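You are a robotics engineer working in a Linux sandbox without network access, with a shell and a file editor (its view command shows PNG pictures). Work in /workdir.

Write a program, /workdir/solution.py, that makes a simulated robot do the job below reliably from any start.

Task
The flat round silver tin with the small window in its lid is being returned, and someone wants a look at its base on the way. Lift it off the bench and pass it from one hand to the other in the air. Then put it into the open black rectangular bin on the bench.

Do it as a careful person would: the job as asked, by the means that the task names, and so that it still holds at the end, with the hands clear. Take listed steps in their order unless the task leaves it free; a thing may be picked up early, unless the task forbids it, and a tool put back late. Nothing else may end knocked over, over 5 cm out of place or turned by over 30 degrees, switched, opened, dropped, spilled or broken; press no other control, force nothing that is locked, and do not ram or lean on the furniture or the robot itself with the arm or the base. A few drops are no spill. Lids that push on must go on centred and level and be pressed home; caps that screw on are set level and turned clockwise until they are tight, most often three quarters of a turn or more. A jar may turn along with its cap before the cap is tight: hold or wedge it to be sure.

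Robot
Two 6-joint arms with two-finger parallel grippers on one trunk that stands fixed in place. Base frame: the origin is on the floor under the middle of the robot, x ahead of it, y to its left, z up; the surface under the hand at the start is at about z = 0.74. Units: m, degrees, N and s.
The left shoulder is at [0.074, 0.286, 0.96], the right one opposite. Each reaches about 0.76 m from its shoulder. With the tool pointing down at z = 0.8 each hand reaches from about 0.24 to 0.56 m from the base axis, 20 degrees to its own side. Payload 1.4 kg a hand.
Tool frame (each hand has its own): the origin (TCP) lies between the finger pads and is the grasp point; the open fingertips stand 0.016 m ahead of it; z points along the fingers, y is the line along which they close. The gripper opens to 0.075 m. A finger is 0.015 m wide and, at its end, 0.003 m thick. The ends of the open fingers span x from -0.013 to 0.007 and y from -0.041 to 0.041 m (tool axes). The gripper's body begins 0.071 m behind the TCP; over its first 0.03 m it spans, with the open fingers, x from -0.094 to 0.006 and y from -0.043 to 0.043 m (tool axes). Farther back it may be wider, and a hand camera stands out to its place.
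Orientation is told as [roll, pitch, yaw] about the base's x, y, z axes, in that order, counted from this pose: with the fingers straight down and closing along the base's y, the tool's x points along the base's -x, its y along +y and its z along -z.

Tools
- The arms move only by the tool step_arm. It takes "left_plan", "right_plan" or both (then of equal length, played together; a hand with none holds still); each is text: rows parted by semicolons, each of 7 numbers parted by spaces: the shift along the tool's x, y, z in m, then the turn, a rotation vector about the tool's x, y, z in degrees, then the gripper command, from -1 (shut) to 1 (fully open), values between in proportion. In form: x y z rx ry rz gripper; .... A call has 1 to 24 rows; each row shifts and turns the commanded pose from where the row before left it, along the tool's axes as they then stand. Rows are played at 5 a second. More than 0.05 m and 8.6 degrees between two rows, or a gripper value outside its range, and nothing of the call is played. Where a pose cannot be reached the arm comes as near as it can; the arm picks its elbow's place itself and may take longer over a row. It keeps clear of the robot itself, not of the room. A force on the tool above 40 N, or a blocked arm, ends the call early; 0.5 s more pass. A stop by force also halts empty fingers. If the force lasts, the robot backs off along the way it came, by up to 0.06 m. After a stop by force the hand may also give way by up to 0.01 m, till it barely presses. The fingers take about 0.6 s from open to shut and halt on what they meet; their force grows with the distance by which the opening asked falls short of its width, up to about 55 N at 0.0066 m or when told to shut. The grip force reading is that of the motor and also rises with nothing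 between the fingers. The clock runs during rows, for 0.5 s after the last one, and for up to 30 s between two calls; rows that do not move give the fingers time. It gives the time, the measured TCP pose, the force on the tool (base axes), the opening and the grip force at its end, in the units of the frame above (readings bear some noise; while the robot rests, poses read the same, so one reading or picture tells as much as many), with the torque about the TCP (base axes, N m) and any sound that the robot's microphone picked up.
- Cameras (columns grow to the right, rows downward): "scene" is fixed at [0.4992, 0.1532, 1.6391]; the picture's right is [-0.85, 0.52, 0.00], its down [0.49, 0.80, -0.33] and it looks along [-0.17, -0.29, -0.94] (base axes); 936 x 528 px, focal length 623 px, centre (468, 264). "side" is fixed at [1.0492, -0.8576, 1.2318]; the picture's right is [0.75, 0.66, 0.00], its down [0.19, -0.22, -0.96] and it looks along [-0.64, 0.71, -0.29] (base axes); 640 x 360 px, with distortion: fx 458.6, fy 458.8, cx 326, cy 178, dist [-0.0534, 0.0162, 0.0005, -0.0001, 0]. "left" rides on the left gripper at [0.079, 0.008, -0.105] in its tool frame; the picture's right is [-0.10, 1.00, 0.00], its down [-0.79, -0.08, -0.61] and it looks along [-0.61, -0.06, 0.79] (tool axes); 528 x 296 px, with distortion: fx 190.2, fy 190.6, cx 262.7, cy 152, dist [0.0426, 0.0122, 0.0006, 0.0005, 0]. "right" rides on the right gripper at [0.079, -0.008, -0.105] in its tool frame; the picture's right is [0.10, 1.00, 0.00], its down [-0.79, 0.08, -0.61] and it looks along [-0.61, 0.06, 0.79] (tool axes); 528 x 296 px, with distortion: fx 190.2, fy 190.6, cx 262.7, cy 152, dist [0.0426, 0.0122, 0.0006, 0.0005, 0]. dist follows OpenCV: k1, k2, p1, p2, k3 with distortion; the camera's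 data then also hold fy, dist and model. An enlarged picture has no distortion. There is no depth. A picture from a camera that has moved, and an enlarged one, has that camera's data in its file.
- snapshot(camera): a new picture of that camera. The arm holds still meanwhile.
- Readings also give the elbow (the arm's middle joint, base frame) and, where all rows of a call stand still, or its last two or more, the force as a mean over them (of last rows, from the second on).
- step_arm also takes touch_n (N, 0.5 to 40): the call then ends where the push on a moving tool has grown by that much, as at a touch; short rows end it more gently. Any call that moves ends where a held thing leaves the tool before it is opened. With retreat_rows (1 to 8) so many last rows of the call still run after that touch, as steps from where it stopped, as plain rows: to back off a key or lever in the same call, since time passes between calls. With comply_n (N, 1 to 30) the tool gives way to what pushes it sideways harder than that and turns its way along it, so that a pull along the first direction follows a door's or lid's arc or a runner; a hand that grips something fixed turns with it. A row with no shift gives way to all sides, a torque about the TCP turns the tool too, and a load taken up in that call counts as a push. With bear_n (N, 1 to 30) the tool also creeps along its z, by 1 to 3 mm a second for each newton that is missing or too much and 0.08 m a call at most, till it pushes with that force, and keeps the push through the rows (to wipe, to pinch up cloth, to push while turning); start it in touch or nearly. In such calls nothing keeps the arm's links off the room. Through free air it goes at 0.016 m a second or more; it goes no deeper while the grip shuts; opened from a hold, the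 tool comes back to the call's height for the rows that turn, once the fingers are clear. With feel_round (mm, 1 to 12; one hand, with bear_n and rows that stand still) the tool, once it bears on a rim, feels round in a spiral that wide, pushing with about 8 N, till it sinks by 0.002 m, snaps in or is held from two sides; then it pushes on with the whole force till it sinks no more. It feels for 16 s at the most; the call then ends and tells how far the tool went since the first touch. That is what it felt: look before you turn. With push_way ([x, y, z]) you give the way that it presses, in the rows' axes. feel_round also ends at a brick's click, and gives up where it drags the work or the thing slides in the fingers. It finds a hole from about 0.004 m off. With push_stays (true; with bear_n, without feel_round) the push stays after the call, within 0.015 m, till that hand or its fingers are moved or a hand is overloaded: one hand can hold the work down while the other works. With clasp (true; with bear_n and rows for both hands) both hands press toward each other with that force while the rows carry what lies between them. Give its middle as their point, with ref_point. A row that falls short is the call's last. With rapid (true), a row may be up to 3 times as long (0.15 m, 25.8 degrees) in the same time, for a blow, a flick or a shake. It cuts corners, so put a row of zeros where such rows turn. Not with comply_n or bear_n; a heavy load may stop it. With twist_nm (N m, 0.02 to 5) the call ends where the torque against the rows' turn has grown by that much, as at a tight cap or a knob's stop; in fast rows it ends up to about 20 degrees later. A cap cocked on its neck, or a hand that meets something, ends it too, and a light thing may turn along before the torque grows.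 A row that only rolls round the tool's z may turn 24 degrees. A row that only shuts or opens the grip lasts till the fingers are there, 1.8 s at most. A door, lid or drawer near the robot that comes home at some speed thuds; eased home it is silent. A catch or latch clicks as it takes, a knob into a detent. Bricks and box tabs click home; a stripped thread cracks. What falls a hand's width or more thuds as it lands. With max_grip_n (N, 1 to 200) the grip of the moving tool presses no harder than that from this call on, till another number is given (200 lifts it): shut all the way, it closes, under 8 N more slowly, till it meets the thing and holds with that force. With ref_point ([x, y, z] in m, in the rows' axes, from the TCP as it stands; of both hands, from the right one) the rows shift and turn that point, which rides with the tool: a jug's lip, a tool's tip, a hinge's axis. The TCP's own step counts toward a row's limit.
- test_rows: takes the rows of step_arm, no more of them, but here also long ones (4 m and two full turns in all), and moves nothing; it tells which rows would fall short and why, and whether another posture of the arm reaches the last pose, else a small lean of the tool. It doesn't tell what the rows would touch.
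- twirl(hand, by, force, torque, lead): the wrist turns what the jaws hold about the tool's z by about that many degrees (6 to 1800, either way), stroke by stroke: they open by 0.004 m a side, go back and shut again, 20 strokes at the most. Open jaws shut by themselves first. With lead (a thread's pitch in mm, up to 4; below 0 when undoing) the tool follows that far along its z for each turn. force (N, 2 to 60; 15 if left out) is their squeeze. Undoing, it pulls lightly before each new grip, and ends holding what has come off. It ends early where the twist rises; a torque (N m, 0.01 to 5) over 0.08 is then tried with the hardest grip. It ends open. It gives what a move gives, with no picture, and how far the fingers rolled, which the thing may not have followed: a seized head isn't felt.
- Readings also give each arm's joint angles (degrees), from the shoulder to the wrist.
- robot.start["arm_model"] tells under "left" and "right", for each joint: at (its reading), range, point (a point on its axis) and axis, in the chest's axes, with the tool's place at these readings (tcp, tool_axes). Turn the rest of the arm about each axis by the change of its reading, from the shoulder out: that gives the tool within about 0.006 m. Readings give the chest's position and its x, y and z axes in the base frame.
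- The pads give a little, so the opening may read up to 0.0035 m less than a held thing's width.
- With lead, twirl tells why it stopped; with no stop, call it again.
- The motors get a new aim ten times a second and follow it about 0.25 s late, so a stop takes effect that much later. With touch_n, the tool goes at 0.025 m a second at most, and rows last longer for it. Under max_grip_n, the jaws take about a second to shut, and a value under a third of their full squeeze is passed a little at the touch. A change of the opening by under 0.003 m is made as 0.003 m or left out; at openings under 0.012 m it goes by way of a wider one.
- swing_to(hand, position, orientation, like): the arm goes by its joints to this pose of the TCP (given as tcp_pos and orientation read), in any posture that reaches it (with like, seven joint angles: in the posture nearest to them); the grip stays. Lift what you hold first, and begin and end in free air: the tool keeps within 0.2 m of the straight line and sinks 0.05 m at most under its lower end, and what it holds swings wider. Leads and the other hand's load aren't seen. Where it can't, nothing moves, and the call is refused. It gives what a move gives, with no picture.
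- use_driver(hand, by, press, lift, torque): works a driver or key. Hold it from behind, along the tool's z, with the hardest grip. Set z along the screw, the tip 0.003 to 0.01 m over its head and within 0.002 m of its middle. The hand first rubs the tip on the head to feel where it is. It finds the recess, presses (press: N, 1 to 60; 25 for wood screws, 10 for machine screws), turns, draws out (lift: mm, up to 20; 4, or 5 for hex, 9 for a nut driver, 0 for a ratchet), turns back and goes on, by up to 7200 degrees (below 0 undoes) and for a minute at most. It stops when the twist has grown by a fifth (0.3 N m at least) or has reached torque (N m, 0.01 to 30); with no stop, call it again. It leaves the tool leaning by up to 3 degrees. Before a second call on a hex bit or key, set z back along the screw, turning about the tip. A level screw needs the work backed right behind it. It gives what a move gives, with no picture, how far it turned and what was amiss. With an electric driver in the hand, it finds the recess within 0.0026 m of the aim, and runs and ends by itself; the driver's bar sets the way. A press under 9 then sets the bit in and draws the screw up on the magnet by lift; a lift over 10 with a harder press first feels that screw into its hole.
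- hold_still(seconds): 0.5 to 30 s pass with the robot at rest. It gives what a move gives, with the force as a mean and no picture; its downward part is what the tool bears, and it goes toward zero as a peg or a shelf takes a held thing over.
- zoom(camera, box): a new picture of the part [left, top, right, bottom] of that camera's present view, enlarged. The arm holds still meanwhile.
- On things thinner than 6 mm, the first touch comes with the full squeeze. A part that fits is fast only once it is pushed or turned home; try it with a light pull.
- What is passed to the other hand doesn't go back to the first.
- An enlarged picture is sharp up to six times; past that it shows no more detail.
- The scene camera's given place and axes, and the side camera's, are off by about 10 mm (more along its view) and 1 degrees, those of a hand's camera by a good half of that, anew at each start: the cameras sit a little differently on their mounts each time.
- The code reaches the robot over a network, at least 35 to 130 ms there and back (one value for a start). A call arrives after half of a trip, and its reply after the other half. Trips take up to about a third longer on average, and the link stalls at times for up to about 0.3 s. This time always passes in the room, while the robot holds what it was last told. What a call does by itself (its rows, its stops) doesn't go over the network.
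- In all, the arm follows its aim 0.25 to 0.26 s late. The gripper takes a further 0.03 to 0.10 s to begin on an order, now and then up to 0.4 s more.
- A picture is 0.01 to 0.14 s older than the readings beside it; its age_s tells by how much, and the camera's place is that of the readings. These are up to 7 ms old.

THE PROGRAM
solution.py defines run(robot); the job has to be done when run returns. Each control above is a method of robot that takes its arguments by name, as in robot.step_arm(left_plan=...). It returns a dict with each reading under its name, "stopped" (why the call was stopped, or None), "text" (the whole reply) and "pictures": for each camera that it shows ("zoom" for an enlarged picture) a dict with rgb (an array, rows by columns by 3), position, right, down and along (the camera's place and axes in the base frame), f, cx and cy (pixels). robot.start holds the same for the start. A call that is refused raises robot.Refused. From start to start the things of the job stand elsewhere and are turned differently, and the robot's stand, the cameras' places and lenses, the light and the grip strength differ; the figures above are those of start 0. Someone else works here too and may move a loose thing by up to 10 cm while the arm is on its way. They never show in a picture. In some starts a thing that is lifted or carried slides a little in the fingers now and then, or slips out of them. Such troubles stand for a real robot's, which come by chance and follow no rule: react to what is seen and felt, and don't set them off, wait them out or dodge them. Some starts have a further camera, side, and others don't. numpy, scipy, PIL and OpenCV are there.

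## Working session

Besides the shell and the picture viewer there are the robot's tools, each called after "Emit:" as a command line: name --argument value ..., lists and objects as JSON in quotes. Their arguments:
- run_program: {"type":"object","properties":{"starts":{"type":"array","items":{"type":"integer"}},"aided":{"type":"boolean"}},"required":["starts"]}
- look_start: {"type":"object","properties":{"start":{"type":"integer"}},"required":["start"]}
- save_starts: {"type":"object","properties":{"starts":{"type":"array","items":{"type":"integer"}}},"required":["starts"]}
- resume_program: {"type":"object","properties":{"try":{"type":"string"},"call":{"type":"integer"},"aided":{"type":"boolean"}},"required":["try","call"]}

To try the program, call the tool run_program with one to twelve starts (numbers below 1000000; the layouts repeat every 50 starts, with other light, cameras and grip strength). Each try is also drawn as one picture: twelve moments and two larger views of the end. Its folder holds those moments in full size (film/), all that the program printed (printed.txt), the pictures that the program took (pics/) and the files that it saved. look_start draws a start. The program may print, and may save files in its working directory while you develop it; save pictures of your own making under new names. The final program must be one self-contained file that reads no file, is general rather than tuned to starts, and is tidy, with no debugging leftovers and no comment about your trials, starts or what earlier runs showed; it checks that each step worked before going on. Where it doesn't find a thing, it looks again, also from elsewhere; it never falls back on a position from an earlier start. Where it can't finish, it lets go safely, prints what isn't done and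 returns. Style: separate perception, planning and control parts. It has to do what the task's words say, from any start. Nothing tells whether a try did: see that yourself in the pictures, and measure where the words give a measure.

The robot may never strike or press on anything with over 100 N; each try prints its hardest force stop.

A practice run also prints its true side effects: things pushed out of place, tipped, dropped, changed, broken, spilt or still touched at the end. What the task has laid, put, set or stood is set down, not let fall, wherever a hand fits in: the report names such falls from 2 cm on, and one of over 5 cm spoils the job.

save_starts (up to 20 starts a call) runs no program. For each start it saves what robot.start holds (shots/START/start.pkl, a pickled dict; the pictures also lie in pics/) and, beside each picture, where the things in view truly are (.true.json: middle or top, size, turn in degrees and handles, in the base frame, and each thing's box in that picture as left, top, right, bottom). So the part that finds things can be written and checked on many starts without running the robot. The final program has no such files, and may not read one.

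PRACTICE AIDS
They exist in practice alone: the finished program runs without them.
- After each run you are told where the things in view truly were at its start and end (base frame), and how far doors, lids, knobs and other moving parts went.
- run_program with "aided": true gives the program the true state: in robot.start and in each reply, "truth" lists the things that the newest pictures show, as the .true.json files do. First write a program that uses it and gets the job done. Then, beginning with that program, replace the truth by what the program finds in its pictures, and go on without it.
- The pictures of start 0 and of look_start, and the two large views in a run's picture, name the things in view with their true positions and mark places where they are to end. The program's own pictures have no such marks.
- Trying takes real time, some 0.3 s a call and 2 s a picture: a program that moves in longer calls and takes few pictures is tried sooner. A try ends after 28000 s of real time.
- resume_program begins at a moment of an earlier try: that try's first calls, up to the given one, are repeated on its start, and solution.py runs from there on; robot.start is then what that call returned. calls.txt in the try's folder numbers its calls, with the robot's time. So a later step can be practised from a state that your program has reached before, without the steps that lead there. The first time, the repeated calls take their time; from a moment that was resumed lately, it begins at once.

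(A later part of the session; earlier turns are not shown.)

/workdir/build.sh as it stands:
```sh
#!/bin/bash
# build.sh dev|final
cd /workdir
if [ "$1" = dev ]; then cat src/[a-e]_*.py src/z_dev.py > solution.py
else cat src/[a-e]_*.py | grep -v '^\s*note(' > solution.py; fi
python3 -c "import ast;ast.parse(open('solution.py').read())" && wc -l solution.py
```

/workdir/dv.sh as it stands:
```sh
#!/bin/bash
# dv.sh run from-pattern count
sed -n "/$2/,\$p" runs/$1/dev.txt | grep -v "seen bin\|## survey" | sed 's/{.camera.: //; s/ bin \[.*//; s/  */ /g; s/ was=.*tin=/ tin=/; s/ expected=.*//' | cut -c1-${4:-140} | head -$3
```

```bash
cd /workdir && for r in runs/035_*; do echo $r; grep -h "## follow bin\|## down\|SETBACK" $r/dev.txt | sed 's/hand=([^)]*) //; s/  */ /g' | cut -c1-170; done
```

```text
runs/035_start601
## SETBACK why=the tin has moved
## follow bin skew [ 6.1 3.7 -7.4] bin=([455.6 144.6 710.4] z[-0. -0. 57.3] yaw 114)
## follow bin skew [ 8.4 3.9 -8.6] seen=([447.2 146.6 720.2] z[-0. -0. 57.3] yaw 115) bin=([451.4 145.6 715.3] z[-0. -0. 57.3] yaw 114)
## follow bin skew [ 8. 4.1 -8.5] seen=([442.4 145.3 721.6] z[-0. -0. 57.3] yaw 114) bin=([447.2 145.3 720.2] z[-0. -0. 57.3] yaw 114)
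## follow bin skew [ 8. 4.1 -8.5] seen=([442.5 145.9 721. ] z[-0. -0. 57.3] yaw 114) bin=([444.8 145.6 720.6] z[-0. -0. 57.3] yaw 114)
## down gap=[ 3. -1.7 1.4] overreach=[-3. 1.7 -5.4]
runs/035_start651
## SETBACK why=the tin has moved
## follow bin skew [ 6.6 3.9 -7.6] bin=([458.9 144.5 711.9] z[ 0. 0. 57.3] yaw 114)
## follow bin skew [ 8.7 3.7 -8.5] seen=([451. 149.5 720.7] z[-0. 0. 57.3] yaw 116) bin=([455. 147. 716.3] z[ 0. 0. 57.3] yaw 115)
## follow bin skew [ 8.4 4.3 -8.7] seen=([448.4 148.7 720.2] z[-0. 0. 57.3] yaw 115) bin=([451. 148.7 720.2] z[ 0. 0. 57.3] yaw 115)
## follow bin skew [ 8.1 4.3 -8.5] seen=([446.1 148.6 720.7] z[-0. 0. 57.3] yaw 115) bin=([449.7 148.7 720.4] z[ 0. 0. 57.3] yaw 115)
## down gap=[ 6.7 -2.7 2.1] overreach=[-11.1 5. -13.6]
runs/035_start673
## follow bin skew [-1.4 0.4 -0.3] bin=([473.1 109.8 743. ] z[ 0. -0. 57.3] yaw 7)
## follow bin skew [-1.2 1.2 -0.8] seen=([472.4 101.1 745.2] z[ 0. -0. 57.3] yaw 8) bin=([472.8 105.4 744.1] z[ 0. -0. 57.3] yaw 7)
## follow bin skew [-1.4 2. -1.3] seen=([473.2 102.1 740. ] z[ 0. -0. 57.3] yaw 8) bin=([473.1 102.1 743. ] z[ 0. -0. 57.3] yaw 8)
## follow bin skew [-2.2 1.1 -0.4] seen=([471. 103. 745.9] z[ 0. -0. 57.3] yaw 7) bin=([472.8 102.6 744.1] z[ 0. -0. 57.3] yaw 7)
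## down gap=[11.4 -6. 7.7] overreach=[-17.1 8.7 -19.5]
runs/035_start699
## follow bin skew [-4.8 4.3 -6.2] bin=([465.8 107.2 743.9] z[ 0. -0. 57.3] yaw 144)
## follow bin skew [-4.8 4. -5.9] seen=([465.5 102.9 749.5] z[ 0. 0. 57.3] yaw 144) bin=([465.7 105. 746.7] z[ 0. 0. 57.3] yaw 144)
## follow bin skew [-5. 4.1 -6. ] seen=([466.1 102.4 749.3] z[ 0. 0. 57.3] yaw 144) bin=([465.8 102.9 749.3] z[ 0. 0. 57.3] yaw 144)
## follow bin skew [-3.2 2.4 -4.6] seen=([473.8 94.6 749.3] z[ 0. -0. 57.3] yaw 145) bin=([466. 102.6 749.3] z[ 0. 0. 57.3] yaw 144)
## down gap=[ 3.1 -3.8 8.5] overreach=[ -5.2 4.2 -22.3]
runs/035_start701
## SETBACK why=the tin slipped out of the right hand
## follow bin skew [ 5.9 3.8 -7.2] bin=([454.5 145. 713.8] z[ 0. -0. 57.3] yaw 113)
## follow bin skew [ 9.1 2.3 -7.9] seen=([448. 144.9 718.6] z[ 0. -0. 57.3] yaw 114) bin=([451.2 145. 716.2] z[ 0. -0. 57.3] yaw 114)
## follow bin skew [ 9.6 1.9 -7.9] seen=([448.7 146.2 719.7] z[ 0. 0. 57.3] yaw 115) bin=([448.7 145. 718.6] z[ 0. -0. 57.3] yaw 114)
## follow bin skew [10.1 2. -8.2] seen=([449.1 145. 719. ] z[ 0. 0. 57.3] yaw 115) bin=([448.9 145. 718.8] z[ 0. -0. 57.3] yaw 115)
## down gap=[ 4.6 -1.9 1.1] overreach=[-4.6 1.9 -5.1]
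runs/035_start710
## SETBACK why=the tin has moved
## follow bin skew [-1.4 0.4 -0.3] bin=([486.2 85.3 741.7] z[-0. -0. 57.3] yaw 119)
## follow bin skew [-1.7 -0.4 0.2] seen=([487.7 84.7 742.7] z[ 0. 0. 57.3] yaw 119) bin=([487. 85. 742.2] z[-0. -0. 57.3] yaw 119)
## follow bin skew [-1.7 -0.2 0. ] seen=([488.1 84.7 742.7] z[ 0. 0. 57.3] yaw 119) bin=([487.7 84.7 742.7] z[-0. -0. 57.3] yaw 119)
## follow bin skew [-1.7 -0.5 0.2] seen=([488.6 84.5 743.4] z[-0. 0. 57.3] yaw 119) bin=([487.9 84.7 742.7] z[-0. -0. 57.3] yaw 119)
## down gap=[0.4 0.1 1.2] overreach=[-0.4 -0.1 -5.2]
runs/035_start717
## follow bin skew [-1.2 2.2 -2.3] bin=([522.4 136.5 742.5] z[ 0. 0. 57.3] yaw 67)
## follow bin skew [-0.5 2.5 -2.8] seen=([525.3 134.3 742.5] z[ 0. 0. 57.3] yaw 67) bin=([523.9 135.4 742.5] z[ 0. 0. 57.3] yaw 67)
## follow bin skew [-0.2 2.6 -2.9] seen=([525.6 133.9 742.7] z[ 0. 0. 57.3] yaw 67) bin=([525.3 134.3 742.5] z[ 0. 0. 57.3] yaw 67)
## follow bin skew [-0.3 2.7 -2.9] seen=([524.8 133.5 742.8] z[ 0. 0. 57.3] yaw 67) bin=([525.1 134.1 742.6] z[ 0. 0. 57.3] yaw 67)
## down gap=[-0.5 -0.8 0.5] overreach=[ 0.5 0.8 -4.5]
runs/035_start723
## follow bin skew [-0.6 0.2 -0.2] bin=([472.1 108.5 743.7] z[-0. -0. 57.3] yaw 7)
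## follow bin skew [-2.6 0.2 0.3] seen=([471.8 109.1 746. ] z[-0. -0. 57.3] yaw 6) bin=([472. 108.8 744.8] z[-0. -0. 57.3] yaw 6)
## follow bin skew [-0.6 1. -0.7] seen=([472.4 100.1 745.4] z[-0. -0. 57.3] yaw 7) bin=([472.1 108.5 745.4] z[-0. -0. 57.3] yaw 7)
## follow bin skew [-0.4 1. -0.8] seen=([472.3 98.8 745.4] z[-0. -0. 57.3] yaw 8) bin=([472.2 104.3 745.4] z[-0. -0. 57.3] yaw 7)
## down gap=[ 1.8 -0.2 -1. ] overreach=[-1.8 0.2 -3. ]
runs/035_start734
## follow bin skew [-1.4 -1.7 1.6] bin=([486.1 60.9 747.2] z[-0. 0. 57.3] yaw 28)
## follow bin skew [-1.3 -1.9 1.8] seen=([488.6 64. 747. ] z[-0. 0. 57.3] yaw 28) bin=([487.4 62.5 747.1] z[-0. 0. 57.3] yaw 28)
## follow bin skew [-2.4 -2.4 2.4] seen=([485.5 69. 748.3] z[-0. -0. 57.3] yaw 27) bin=([486.1 64. 747.2] z[-0. 0. 57.3] yaw 28)
## follow bin skew [-1.7 -2.1 2. ] seen=([488. 66.6 746.7] z[-0. -0. 57.3] yaw 28) bin=([487.1 65.3 747.1] z[-0. 0. 57.3] yaw 28)
## down gap=[ 3.7 -1.4 0.6] overreach=[-3.7 1.4 -4.6]
runs/035_start741
## follow bin skew [ 1.9 -0.2 -0.9] bin=([491.8 35.2 734.9] z[-0. 0. 57.3] yaw 50)
## follow bin skew [ 2.3 0.7 -1.6] seen=([486.2 31.9 735.6] z[ 0. 0. 57.3] yaw 51) bin=([489. 33.5 735.2] z[-0. 0. 57.3] yaw 51)
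## follow bin skew [ 2.1 0.8 -1.6] seen=([485.9 32.6 735.5] z[ 0. 0. 57.3] yaw 51) bin=([486.2 32.6 735.5] z[-0. 0. 57.3] yaw 51)
## follow bin skew [ 2. 0.8 -1.5] seen=([485.3 32.8 735.7] z[ 0. 0. 57.3] yaw 51) bin=([486. 32.7 735.5] z[-0. 0. 57.3] yaw 51)
## down gap=[ 2.5 -0.7 0.1] overreach=[-2.5 0.7 -4.1]
runs/035_start745
## SETBACK why=the tin slipped out of the right hand
## follow bin skew [-1.1 -0.5 1.4] bin=([632. 108.4 739.9] z[ 0. -0. 57.3] yaw 84)
## follow bin skew [-0.2 -1.9 2.2] seen=([634.8 115.1 744.6] z[-0. -0. 57.3] yaw 85) bin=([633.4 111.7 742.3] z[ 0. -0. 57.3] yaw 84)
## follow bin skew [-0.2 -1.2 1.6] seen=([635. 110.8 744.6] z[ 0. -0. 57.3] yaw 85) bin=([634.8 110.8 744.6] z[ 0. -0. 57.3] yaw 85)
## follow bin skew [-0.1 -1.2 1.5] seen=([636. 111.1 744.4] z[ 0. -0. 57.3] yaw 85) bin=([634.9 110.9 744.5] z[ 0. -0. 57.3] yaw 85)
## down gap=[-1.4 0. -0.7] overreach=[ 1.4 -0. -3.3]
runs/035_start749
## follow bin skew [-5. 4.6 -4.8] bin=([466.5 101.3 748.4] z[ 0. 0. 57.3] yaw 143)
## follow bin skew [-4.8 4.8 -5. ] seen=([466.2 101.3 749.5] z[ 0. 0. 57.3] yaw 143) bin=([466.4 101.3 748.9] z[ 0. 0. 57.3] yaw 143)
## follow bin skew [-4.7 4.7 -4.9] seen=([466.2 100.7 749.6] z[ 0. 0. 57.3] yaw 143) bin=([466.2 101.3 749.5] z[ 0. 0. 57.3] yaw 143)
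## follow bin skew [-4.3 4.4 -4.7] seen=([468.7 97.9 749.3] z[ 0. 0. 57.3] yaw 143) bin=([466.4 101. 749.4] z[ 0. 0. 57.3] yaw 143)
## down gap=[0.3 0.2 0.4] overreach=[-0.3 -0.2 -4.4]
```

View /workdir/runs/035_start701/film.png

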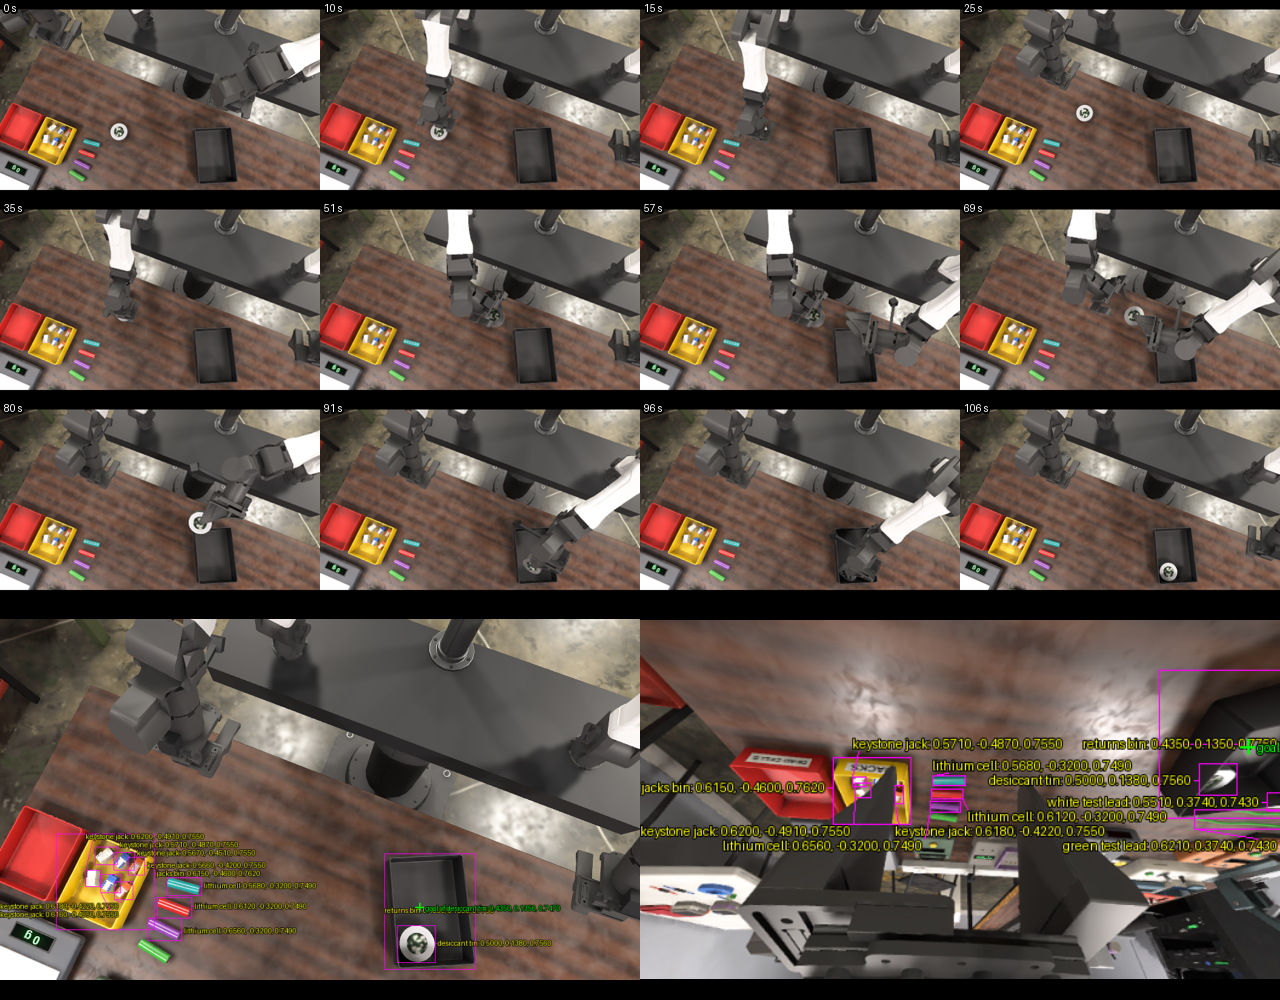

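```bash
cd /workdir && for f in fault_*.py; do echo "== $f"; cat $f; done; ls runs | grep -v "^03[0345]\|^02[12]" | tail -50 | tr '\n' ' '
```

```text
== fault_blind.py

_init=Job.__init__
def __init__(self, robot):
    _init(self, robot); robot.start["pictures"].pop("scene"); robot.start["pictures"].pop("side", None)
Job.__init__=__init__
== fault_giveup.py

_pass=Job.pass_over
def pass_over(self):
    if int(self.bin.at[0]*1e4)%2: raise Impasse("test before the pass")
    _pass(self)
    raise Impasse("test after the pass")
Job.pass_over=pass_over
== fault_left.py

_choose=Job.choose_hand
def choose_hand(self, tin_at):
    left=self.hands[1]
    pick = None if self.taker else plan_pick(left.arm, tin_at, self.bin, [], rough=True)
    return (left, pick) if pick else _choose(self, tin_at)
Job.choose_hand=choose_hand
_pass=Job.pass_over
def pass_over(self):
    _pass(self)
    a=(self.bin.at[0]*7000)%6.28
    self.bin=self.bin.nudged(np.array([0.07*np.cos(a),0.07*np.sin(a),0,0,0,15]))
Job.pass_over=pass_over
== fault_pass.py

_done=[]
def _drop(hand):
    if not _done:
        _done.append(1); hand.robot.step_arm(**{f"{hand.side}_plan": "0 0 0 0 0 0 1; 0 0 0 0 0 0 1"}); hand.robot.step_arm(**{f"{hand.side}_plan": "0 0 0 0 0 0 -1"}); hand.wait(0.5)
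_pass=Job.pass_over
def pass_over(self):
    _pass(self); _drop(self.holder)
Job.pass_over=pass_over
== fault_show.py

_done=[]
def _drop(hand):
    if not _done:
        _done.append(1); hand.robot.step_arm(**{f"{hand.side}_plan": "0 0 0 0 0 0 1; 0 0 0 0 0 0 1"}); hand.robot.step_arm(**{f"{hand.side}_plan": "0 0 0 0 0 0 -1"}); hand.wait(0.5)
_show=Job.show_base
def show_base(self):
    _show(self); _drop(self.holder)
Job.show_base=show_base
016_start47 016_start9 017_start100 017_start101 017_start103 017_start107 017_start113 017_start122 017_start126 017_start132 017_start136 017_start139 017_start143 017_start147 018_start103 018_start107 018_start122 018_start139 019_start107 019_start122 019_start139 020_start107 023_start329 023_start348 024_start348 025_start348 026_start348 027_start348 027_start400 027_start406 027_start407 027_start410 027_start420 027_start422 027_start426 027_start436 027_start442 027_start443 027_start445 028_start25 028_start509 028_start513 028_start517 028_start545 028_start547 029_start502 029_start511 029_start526 029_start533 032_start601 
```

```bash
cd /workdir && ./build.sh dev && cat fault_left.py >> solution.py && tail -5 solution.py
```

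```text
1522 solution.py
def pass_over(self):
    _pass(self)
    a=(self.bin.at[0]*7000)%6.28
    self.bin=self.bin.nudged(np.array([0.07*np.cos(a),0.07*np.sin(a),0,0,0,15]))
Job.pass_over=pass_over
```

Emit:
run_program --starts '[717,745,723,701,709,713]' --aided true

```text
start 717: the program ran to its end; ended at 177 s after 136 calls; force stops 0; side effects: none; picture: runs/036_start717/film.png
truly, at the start (base frame, m): desiccant tin middle [0.563, -0.062, 0.752], turned 36.0 degrees; returns bin middle [0.525, 0.137, 0.775], turned -114.0 degrees; keystone jack middle [0.617, -0.451, 0.755], turned -107.0 degrees; keystone jack middle [0.616, -0.42, 0.755], turned -98.0 degrees; keystone jack middle [0.621, -0.488, 0.755], turned -114.0 degrees
truly, at the end (base frame, m): desiccant tin middle [0.507, 0.179, 0.756], turned -85.0 degrees; returns bin middle [0.525, 0.137, 0.775], turned -114.0 degrees; white test lead middle [0.601, 0.374, 0.743]; lithium cell middle [0.618, -0.32, 0.749], turned -83.0 degrees; keystone jack middle [0.616, -0.42, 0.755], turned -98.0 degrees; keystone jack middle [0.617, -0.451, 0.755], turned -107.0 degrees; keystone jack middle [0.621, -0.488, 0.755], turned -114.0 degrees; lithium cell middle [0.662, -0.32, 0.749], turned -88.0 degrees; green test lead middle [0.671, 0.374, 0.743]; keystone jack middle [0.668, -0.422, 0.755], turned -108.0 degrees; keystone jack middle [0.666, -0.455, 0.755], turned -97.0 degrees; jacks bin middle [0.665, -0.46, 0.762], turned -90.0 degrees; keystone jack middle [0.67, -0.491, 0.755], turned -65.0 degrees; lithium cell middle [0.706, -0.32, 0.749], turned -93.0 degrees
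truly, parts that move: insert press power switch turns from -24 (shut) to 24 (open) degrees: -24 at the start, -24 to -24 on the way, -24 at the end; insert press handle slides from 0 (shut) to 62 (open) mm: -0 at the start, -0 to -0 on the way, -0 at the end; cell tester test button slides from 0 (shut) to 3 (open) mm: -0 at the start, -0 to -0 on the way, -0 at the end; cable tester test button slides from 0 (shut) to 3 (open) mm: -0 at the start, -0 to -0 on the way, -0 at the end; cable tester power switch turns from -24 (shut) to 24 (open) degrees: -24 at the start, -24 to -24 on the way, -24 at the end
Setback: the tin slipped out of the left hand.
Setback: the left hand can't get to where it is needed.
Setback: the right hand can't get to where it is needed.
Setback: the bin is not where it was a moment ago.
Done: the tin was passed from hand to hand and lies in the bin.

start 745: the program ran to its end; ended at 105 s after 83 calls; force stops 0; side effects: none; picture: runs/036_start745/film.png
truly, at the start (base frame, m): desiccant tin middle [0.502, -0.069, 0.752], turned 168.0 degrees; returns bin middle [0.635, 0.11, 0.775], turned 84.0 degrees; lithium cell middle [0.618, -0.32, 0.749], turned -83.0 degrees
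truly, at the end (base frame, m): desiccant tin middle [0.567, 0.134, 0.756], turned 98.0 degrees; returns bin middle [0.621, 0.098, 0.775], turned 83.0 degrees; white test lead middle [0.601, 0.374, 0.743]; lithium cell middle [0.618, -0.32, 0.749], turned -83.0 degrees; keystone jack middle [0.616, -0.42, 0.755], turned -98.0 degrees; keystone jack middle [0.617, -0.451, 0.755], turned -107.0 degrees; keystone jack middle [0.621, -0.488, 0.755], turned -114.0 degrees; lithium cell middle [0.662, -0.32, 0.749], turned -88.0 degrees; white lead first plug middle [0.622, 0.498, 0.746], turned 0.0 degrees; keystone jack middle [0.668, -0.422, 0.755], turned -108.0 degrees; green test lead middle [0.671, 0.374, 0.743]; keystone jack middle [0.666, -0.455, 0.755], turned -97.0 degrees; jacks bin middle [0.665, -0.46, 0.762], turned -90.0 degrees; keystone jack middle [0.67, -0.491, 0.755], turned -65.0 degrees; green lead second plug middle [0.652, 0.523, 0.746], turned 0.0 degrees; lithium cell middle [0.706, -0.32, 0.749], turned -93.0 degrees
truly, parts that move: insert press power switch turns from -24 (shut) to 24 (open) degrees: -24 at the start, -24 to -24 on the way, -24 at the end; insert press handle slides from 0 (shut) to 62 (open) mm: -0 at the start, -0 to -0 on the way, -0 at the end; cable tester test button slides from 0 (shut) to 3 (open) mm: -0 at the start, -0 to -0 on the way, -0 at the end; cable tester power switch turns from -24 (shut) to 24 (open) degrees: -24 at the start, -24 to -24 on the way, -24 at the end; label printer power switch turns from -24 (shut) to 24 (open) degrees: -24 at the start, -24 to -24 on the way, -24 at the end
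Setback: the tin slipped out of the left hand.
Setback: the tin is not yet seen in the bin.
Done: the tin was passed from hand to hand and lies in the bin.

start 723: the program ran to its end; ended at 87 s after 64 calls; force stops 0; side effects: none; picture: runs/036_start723/film.png
truly, at the start (base frame, m): desiccant tin middle [0.488, -0.129, 0.752], turned 143.0 degrees; returns bin middle [0.473, 0.106, 0.775], turned 5.0 degrees; keystone jack middle [0.521, -0.437, 0.755], turned -114.0 degrees; keystone jack middle [0.517, -0.401, 0.755], turned -107.0 degrees; keystone jack middle [0.516, -0.37, 0.755], turned -98.0 degrees; keystone jack middle [0.57, -0.441, 0.755], turned -65.0 degrees; jacks bin middle [0.565, -0.41, 0.762], turned -90.0 degrees; keystone jack middle [0.566, -0.405, 0.755], turned -97.0 degrees; dead cells bin middle [0.565, -0.555, 0.762], turned -90.0 degrees; keystone jack middle [0.568, -0.372, 0.755], turned -108.0 degrees; lithium cell middle [0.518, -0.27, 0.749], turned -83.0 degrees; lithium cell middle [0.562, -0.27, 0.749], turned -88.0 degrees
truly, at the end (base frame, m): desiccant tin middle [0.479, 0.145, 0.756], turned 72.0 degrees; returns bin middle [0.473, 0.106, 0.775], turned 5.0 degrees; keystone jack middle [0.516, -0.37, 0.755], turned -98.0 degrees; white test lead middle [0.501, 0.424, 0.743]; keystone jack middle [0.517, -0.401, 0.755], turned -107.0 degrees; lithium cell middle [0.518, -0.27, 0.749], turned -83.0 degrees; keystone jack middle [0.521, -0.437, 0.755], turned -114.0 degrees; keystone jack middle [0.568, -0.372, 0.755], turned -108.0 degrees; lithium cell middle [0.562, -0.27, 0.749], turned -88.0 degrees; keystone jack middle [0.566, -0.405, 0.755], turned -97.0 degrees; jacks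 bin middle [0.565, -0.41, 0.762], turned -90.0 degrees; green test lead middle [0.571, 0.424, 0.743]; keystone jack middle [0.57, -0.441, 0.755], turned -65.0 degrees; lithium cell middle [0.606, -0.27, 0.749], turned -93.0 degrees; white lead second plug middle [0.482, 0.573, 0.746], turned 0.0 degrees; white lead first plug middle [0.522, 0.548, 0.746], turned 0.0 degrees
truly, parts that move: insert press power switch turns from -24 (shut) to 24 (open) degrees: -24 at the start, -24 to -24 on the way, -24 at the end; insert press handle slides from 0 (shut) to 62 (open) mm: -0 at the start, -0 to -0 on the way, -0 at the end; cell tester test button slides from 0 (shut) to 3 (open) mm: -0 at the start, -0 to -0 on the way, -0 at the end; cable tester test button slides from 0 (shut) to 3 (open) mm: -0 at the start, -0 to -0 on the way, -0 at the end
Done: the tin was passed from hand to hand and lies in the bin.

start 701: the program ran to its end; ended at 174 s after 115 calls; force stops 0; side effects: none; picture: runs/036_start701/film.png
truly, at the start (base frame, m): desiccant tin middle [0.488, -0.237, 0.752], turned 61.0 degrees; returns bin middle [0.435, 0.135, 0.775], turned 115.0 degrees; keystone jack middle [0.567, -0.451, 0.755], turned -107.0 degrees; keystone jack middle [0.571, -0.487, 0.755], turned -114.0 degrees; keystone jack middle [0.566, -0.42, 0.755], turned -98.0 degrees; lithium cell middle [0.568, -0.32, 0.749], turned -83.0 degrees; keystone jack middle [0.616, -0.455, 0.755], turned -97.0 degrees; jacks bin middle [0.615, -0.46, 0.762], turned -90.0 degrees; keystone jack middle [0.62, -0.491, 0.755], turned -65.0 degrees
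truly, at the end (base frame, m): desiccant tin middle [0.488, -0.237, 0.752], turned 61.0 degrees; returns bin middle [0.382, 0.131, 0.775], turned 114.0 degrees; white test lead middle [0.551, 0.374, 0.743]; lithium cell middle [0.568, -0.32, 0.749], turned -83.0 degrees; keystone jack middle [0.566, -0.42, 0.755], turned -98.0 degrees; keystone jack middle [0.567, -0.451, 0.755], turned -107.0 degrees; lithium cell middle [0.612, -0.32, 0.749], turned -88.0 degrees; keystone jack middle [0.571, -0.487, 0.755], turned -114.0 degrees; green test lead middle [0.621, 0.374, 0.743]; keystone jack middle [0.618, -0.422, 0.755], turned -108.0 degrees; keystone jack middle [0.616, -0.455, 0.755], turned -97.0 degrees; jacks bin middle [0.615, -0.46, 0.762], turned -90.0 degrees; lithium cell middle [0.656, -0.32, 0.749], turned -93.0 degrees; keystone jack middle [0.62, -0.491, 0.755], turned -65.0 degrees; green lead first plug middle [0.642, 0.498, 0.746], turned 0.0 degrees; lithium cell middle [0.7, -0.32, 0.749], turned -98.0 degrees
truly, parts that move: insert press power switch turns from -24 (shut) to 24 (open) degrees: -24 at the start, -24 to -24 on the way, -24 at the end; cell tester test button slides from 0 (shut) to 3 (open) mm: -0 at the start, -0 to -0 on the way, -0 at the end
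Setback: the left arm stopped in row 3 (left hand): the arm was blocked; the commanded pose is now the measured one.
Setback: the left arm stopped in row 8 (left hand): the arm was blocked; the commanded pose is now the measured one.
Setback: the left arm stopped in row 17 (left hand): the arm was blocked; the commanded pose is now the measured one.
Setback: the left arm stopped in row 8 (left hand): the arm was blocked; the commanded pose is now the measured one.
Setback: the left arm stopped in row 17 (left hand): the arm was blocked; the commanded pose is now the measured one.
Setback: the left arm stopped in row 2 (left hand): the arm was blocked; the commanded pose is now the measured one.
Setback: the left arm stopped in row 18 (left hand): the arm was blocked; the commanded pose is now the measured one.
Setback: the left arm stopped in row 8 (left hand): the arm was blocked; the commanded pose is now the measured one.
Setback: the left arm stopped in row 17 (left hand): the arm was blocked; the commanded pose is now the measured one.
Setback: the tin has moved.
Setback: the left hand can't get to where it is needed.
Setback: the left arm stopped in row 17 (left hand): the arm was blocked; the commanded pose is now the measured one.
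Not done: lifting the tin, showing its base, passing it to the other hand, putting it in the bin

start 709: the program ran to its end; ended at 101 s after 70 calls; force stops 0; side effects: none; picture: runs/036_start709/film.png
truly, at the start (base frame, m): desiccant tin middle [0.601, 0.017, 0.752], turned 26.0 degrees; returns bin middle [0.416, 0.194, 0.775], turned 86.0 degrees; keystone jack middle [0.567, -0.401, 0.755], turned -107.0 degrees; keystone jack middle [0.566, -0.37, 0.755], turned -98.0 degrees; keystone jack middle [0.571, -0.437, 0.755], turned -114.0 degrees; lithium cell middle [0.568, -0.27, 0.749], turned -83.0 degrees; keystone jack middle [0.616, -0.404, 0.755], turned -97.0 degrees; jacks bin middle [0.615, -0.41, 0.762], turned -90.0 degrees; keystone jack middle [0.618, -0.372, 0.755], turned -108.0 degrees; keystone jack middle [0.62, -0.441, 0.755], turned -65.0 degrees; lithium cell middle [0.612, -0.27, 0.749], turned -88.0 degrees; dead cells bin middle [0.615, -0.555, 0.762], turned -90.0 degrees
truly, at the end (base frame, m): desiccant tin middle [0.471, 0.221, 0.756], turned -111.0 degrees; returns bin middle [0.416, 0.194, 0.775], turned 86.0 degrees; keystone jack middle [0.566, -0.37, 0.755], turned -98.0 degrees; white test lead middle [0.551, 0.424, 0.743]; keystone jack middle [0.567, -0.401, 0.755], turned -107.0 degrees; lithium cell middle [0.568, -0.27, 0.749], turned -83.0 degrees; keystone jack middle [0.571, -0.437, 0.755], turned -114.0 degrees; keystone jack middle [0.618, -0.372, 0.755], turned -108.0 degrees; lithium cell middle [0.612, -0.27, 0.749], turned -88.0 degrees; keystone jack middle [0.616, -0.404, 0.755], turned -97.0 degrees; jacks bin middle [0.615, -0.41, 0.762], turned -90.0 degrees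; green test lead middle [0.621, 0.424, 0.743]; keystone jack middle [0.62, -0.441, 0.755], turned -65.0 degrees; white lead second plug middle [0.532, 0.573, 0.746], turned 0.0 degrees; white lead first plug middle [0.572, 0.548, 0.746], turned 0.0 degrees; lithium cell middle [0.656, -0.27, 0.749], turned -93.0 degrees
truly, parts that move: insert press power switch turns from -24 (shut) to 24 (open) degrees: -24 at the start, -24 to -24 on the way, -24 at the end; insert press handle slides from 0 (shut) to 62 (open) mm: -0 at the start, -0 to -0 on the way, -0 at the end; cell tester test button slides from 0 (shut) to 3 (open) mm: -0 at the start, -0 to -0 on the way, -0 at the end; cable tester test button slides from 0 (shut) to 3 (open) mm: -0 at the start, -0 to -0 on the way, -0 at the end; cable tester power switch turns from -24 (shut) to 24 (open) degrees: -24 at the start, -24 to -24 on the way, -24 at the end
Setback: the tin slipped out of the left hand.
Done: the tin was passed from hand to hand and lies in the bin.

start 713: the program ran to its end; ended at 99 s after 75 calls; force stops 0; side effects: none; picture: runs/036_start713/film.png
truly, at the start (base frame, m): desiccant tin middle [0.593, -0.063, 0.752], turned 125.0 degrees; returns bin middle [0.536, 0.09, 0.775], turned -103.0 degrees; white test lead middle [0.551, 0.324, 0.743]; green test lead middle [0.621, 0.324, 0.743]
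truly, at the end (base frame, m): desiccant tin middle [0.578, 0.102, 0.756], turned -14.0 degrees; returns bin middle [0.536, 0.09, 0.775], turned -103.0 degrees; white test lead middle [0.551, 0.324, 0.743]; lithium cell middle [0.568, -0.37, 0.749], turned -83.0 degrees; white lead second plug middle [0.532, 0.473, 0.746], turned 0.0 degrees; white lead first plug middle [0.572, 0.448, 0.746], turned 0.0 degrees; keystone jack middle [0.566, -0.47, 0.755], turned -98.0 degrees; lithium cell middle [0.612, -0.37, 0.749], turned -88.0 degrees; keystone jack middle [0.567, -0.501, 0.755], turned -107.0 degrees; green test lead middle [0.621, 0.324, 0.743]; green lead second plug middle [0.602, 0.473, 0.746], turned 0.0 degrees; keystone jack middle [0.571, -0.537, 0.755], turned -114.0 degrees; keystone jack middle [0.618, -0.472, 0.755], turned -108.0 degrees; lithium cell middle [0.656, -0.37, 0.749], turned -93.0 degrees; keystone jack middle [0.616, -0.504, 0.755], turned -97.0 degrees; green lead first plug middle [0.642, 0.448, 0.746], turned 0.0 degrees
truly, parts that move: insert press power switch turns from -24 (shut) to 24 (open) degrees: -24 at the start, -24 to -24 on the way, -24 at the end; insert press handle slides from 0 (shut) to 62 (open) mm: -0 at the start, -0 to -0 on the way, -0 at the end; cell tester test button slides from 0 (shut) to 3 (open) mm: -0 at the start, -0 to -0 on the way, -0 at the end; cable tester test button slides from 0 (shut) to 3 (open) mm: -0 at the start, -0 to -0 on the way, -0 at the end; cable tester power switch turns from -24 (shut) to 24 (open) degrees: -24 at the start, -24 to -24 on the way, -24 at the end; label printer print button slides from 0 (shut) to 3 (open) mm: -0 at the start, -0 to -0 on the way, -0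 at the end; label printer power switch turns from -24 (shut) to 24 (open) degrees: -24 at the start, -24 to -24 on the way, -24 at the end
Done: the tin was passed from hand to hand and lies in the bin.
```

View /workdir/runs/036_start701/film.png

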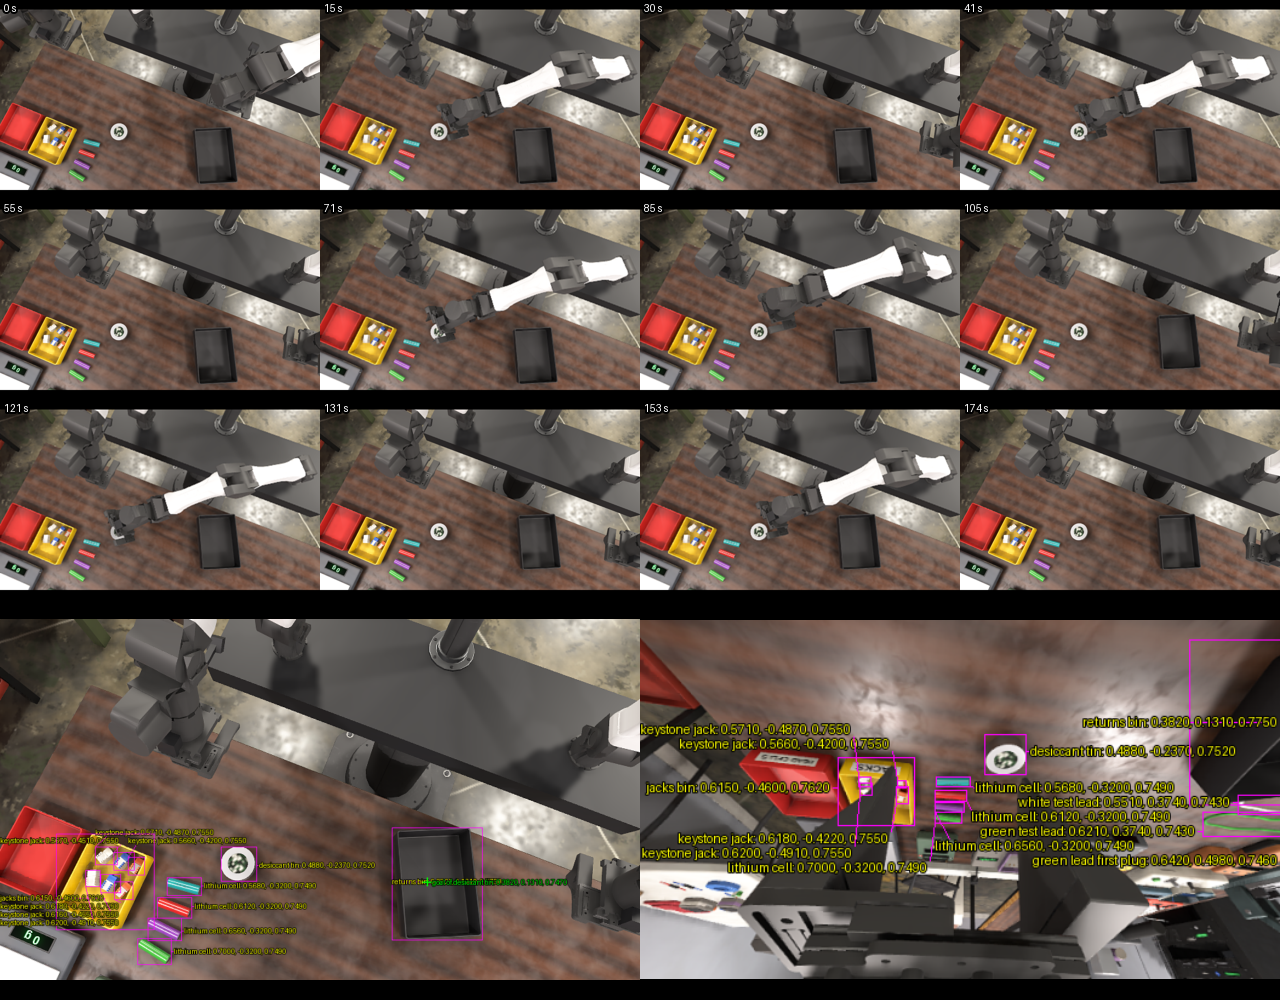

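```bash
cd /workdir && ./dv.sh 036_start701 "" 40 210 2>/dev/null || true; head -40 runs/036_start701/dev.txt | sed 's/  */ /g' | cut -c1-220
```

```text
 1 t 2.2 step r rows 5 at [ 330.1 -330.5 980.8] F [5.3, -1.0, 3.7] w 75.1/75.1 q [ -6 -4 108 62 89 -6] 
 2 t 4.2 step l rows 7 at [331.1 331.1 981.4] F [2.3, -0.4, 1.0] w 75.1/75.1 q [ -6 -4 107 62 89 -6] 
 3 snapshot {'camera': 'scene'} tin [0.488, -0.237, 0.752] yaw 61.0 tilt 0 bin [0.435, 0.135, 0.775] yaw 115.0 tilt 0
## survey bin=([436.8 145.5 740. ] z[ 0. 0. 57.3] yaw 115) tin=[ 492.7 -231.8 752.5] lid_up=True
 4 t 9.4 step l rows 15 at [ 433.2 -160.5 872.2] F [-5.7, 8.2, -0.5] w 75.1/75.1 q [51 50 63 26 90 0] 
 5 snapshot {'camera': 'left'} tin [0.488, -0.237, 0.752] yaw 61.0 tilt 0 bin [0.435, 0.135, 0.775] yaw 115.0 tilt 0
## size up hand=([ 432.7 -160.2 871.8] z[ 24.6 -34. -39.1] yaw 132) skew [ 2.1 -7. -1.7] tin=([ 503.1 -222. 732.7] z[-0. -0. 57.3] yaw 0) bin=([447.2 155.3 720.2] z[ 0. 0. 57.3] yaw 115) clutter=141 pick=Pick(heading=np.
 6 t 11.1 step l rows 2 at [ 444.9 -159.4 847.3] F [-6.3, 6.1, 0.4] w 75.1/75.1 q [51 60 48 38 93 -1] 
 7 t 12.3 step l rows 3 at [ 476.6 -192. 812.4] F [-5.0, 5.0, 2.4] w 75.1/75.1 q [50 63 58 11 93 -1] 
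 8 t 13.1 step l rows 1 at [ 476.2 -190.8 808.7] F [-0.2, -0.6, 1.1] w 75.1/75.1 q [50 63 59 10 93 -1] 
 9 snapshot {'camera': 'left'} tin [0.488, -0.237, 0.752] yaw 61.0 tilt 0 bin [0.435, 0.135, 0.775] yaw 115.0 tilt 0
## line up hand=([ 476.3 -190. 807.7] z[ 30.1 -36.3 -32.6] yaw 132) skew [ 2.6 -7.4 -2.3] tin=[ 507.9 -223.7 728.8]
 10 t 14.4 hold r rows 1 {'seconds': 0.5} at [ 329.7 -330.4 980.6] F [3.2, -0.9, 1.2] w 75.1/75.1 q [ -6 -4 108 62 89 -6] 
 11 t 15.3 step l rows 1 at [ 480.7 -190.2 799.8] F [3.3, -4.8, 0.0] w 75.1/75.1 q [50 64 58 10 93 -1] 
 12 t 16.1 step l rows 1 at [ 480.8 -190.6 800.1] F [-3.9, 4.7, 0.0] w 75.1/75.1 q [50 65 57 10 93 -1] 
 13 t 16.9 step l rows 1 at [ 481.6 -191.5 803.1] F [-2.6, 3.1, -0.1] w 75.1/75.1 q [50 65 56 11 93 -1] 
 14 snapshot {'camera': 'left'} tin [0.488, -0.237, 0.752] yaw 61.0 tilt 0 bin [0.435, 0.135, 0.775] yaw 115.0 tilt 0
## line up hand=([ 481.7 -190.7 802. ] z[ 30.1 -35.9 -33. ] yaw 131) skew [ 2.5 -7.2 -2.3] tin=[ 508.3 -224.7 728.6]
 15 t 19.4 step l rows 8 at [ 498.5 -215.4 736.2] F [-3.1, 3.6, 1.3] w 75.1/75.1 q [50 89 22 23 93 -1] 
 16 t 20.2 step l rows 1 at [ 493. -208.2 711.1] F [2.6, -4.8, -5.3] w 75.1/75.1 q [50 93 18 26 93 -1] {'left hand out of reach, approached as far as the arm can': 'row 1 (row 1: the arm is stretched; short by 0.003 m an
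 17 t 21.9 step l rows 3 at [ 510.8 -228.7 780.6] F [-11.5, 12.9, 4.2] w 75.1/75.1 q [50 78 40 7 93 -1] {'stopped': 'stopped in row 3 (left hand): the arm was blocked; the commanded pose is now the measured one', 'stops 
 18 t 24.0 hold r rows 1 {'seconds': 1.5} at [ 329.6 -330.5 980.4] F [0.4, -1.0, -0.3] w 75.1/75.1 q [ -6 -4 108 62 89 -6] {'stops so far': 1}
## SETBACK why=the left arm stopped in row 3 (left hand): the arm was blocked; the commanded pose is now the measured one
 19 t 25.9 step l rows 6 at [ 505.4 -220.6 877.4] F [1.9, -2.4, -3.1] w 75.1/75.1 q [50 78 15 36 93 -2] {'left hand out of reach, approached as far as the arm can': 'row 6 (row 6: the arm is stretched; short by 0.013 m a
 20 t 29.9 step l rows 17 at [330.6 329.6 973.3] F [2.6, -0.7, -0.7] w 75.1/75.1 q [ -5 1 104 65 91 -6] {'stops so far': 1}
 21 snapshot {'camera': 'scene'} tin [0.488, -0.237, 0.752] yaw 61.0 tilt 0 bin [0.435, 0.135, 0.775] yaw 115.0 tilt 0
## survey bin=([436.9 145.4 740. ] z[ 0. 0. 57.3] yaw 115) tin=[ 492.7 -231.8 752.5] lid_up=True
 22 t 35.0 step l rows 15 at [ 426.2 -161.2 875.7] F [-8.0, 10.6, -1.0] w 75.1/75.1 q [52 58 45 44 93 -1] {'stops so far': 1}
 23 snapshot {'camera': 'left'} tin [0.488, -0.237, 0.752] yaw 61.0 tilt 0 bin [0.435, 0.135, 0.775] yaw 115.0 tilt 0
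## size up hand=([ 426.1 -161. 875.3] z[ 23.2 -28.8 -43.8] yaw 128) skew [ 2. -7.5 -1.9] tin=([ 503.4 -222.7 739. ] z[-0. 0. 57.3] yaw 0) bin=([447.6 154.5 726.5] z[ 0. 0. 57.3] yaw 115) clutter=101 pick=Pick(heading=np.
 24 t 36.6 step l rows 1 at [ 443.6 -158.3 855.5] F [-3.6, 4.5, 1.5] w 75.1/75.1 q [51 61 45 41 93 -1] {'stops so far': 1}
 25 t 37.9 step l rows 3 at [ 477.9 -191.5 816.7] F [3.2, -5.1, -0.8] w 75.1/75.1 q [50 63 56 13 93 -1] {'stops so far': 1}
 26 snapshot {'camera': 'left'} tin [0.488, -0.237, 0.752] yaw 61.0 tilt 0 bin [0.435, 0.135, 0.775] yaw 115.0 tilt 0
## line up hand=([ 478.2 -190.8 815.5] z[ 30. -35.8 -33.2] yaw 132) skew [ 2.3 -7.2 -2.3] tin=[ 508.2 -223.8 729.4]
 27 t 39.1 hold r rows 1 {'seconds': 0.5} at [ 329.6 -330.5 980.5] F [0.5, -0.1, -0.5] w 75.1/75.1 q [ -6 -4 108 62 89 -6] {'stops so far': 1}
 28 t 40.0 step l rows 1 at [ 479.2 -188.7 799.4] F [-4.7, 4.5, 1.2] w 75.1/75.1 q [50 65 56 13 93 -1] {'stops so far': 1}
 29 t 40.8 step l rows 1 at [ 484.4 -194.9 809.1] F [-3.5, 3.5, 0.7] w 75.1/75.1 q [50 66 52 14 93 -1] {'stops so far': 1}
 30 t 41.6 step l rows 1 at [ 481.9 -192.7 804.3] F [1.0, -1.8, 0.4] w 75.1/75.1 q [50 66 54 13 93 -1] {'stops so far': 1}
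 31 snapshot {'camera': 'left'} tin [0.488, -0.237, 0.752] yaw 61.0 tilt 0 bin [0.435, 0.135, 0.775] yaw 115.0 tilt 0
## line up hand=([ 482.1 -191.6 803.5] z[ 30.1 -35.5 -33.4] yaw 132) skew [ 2.3 -7.3 -2.3] tin=[ 507.9 -224.3 729.4]
```

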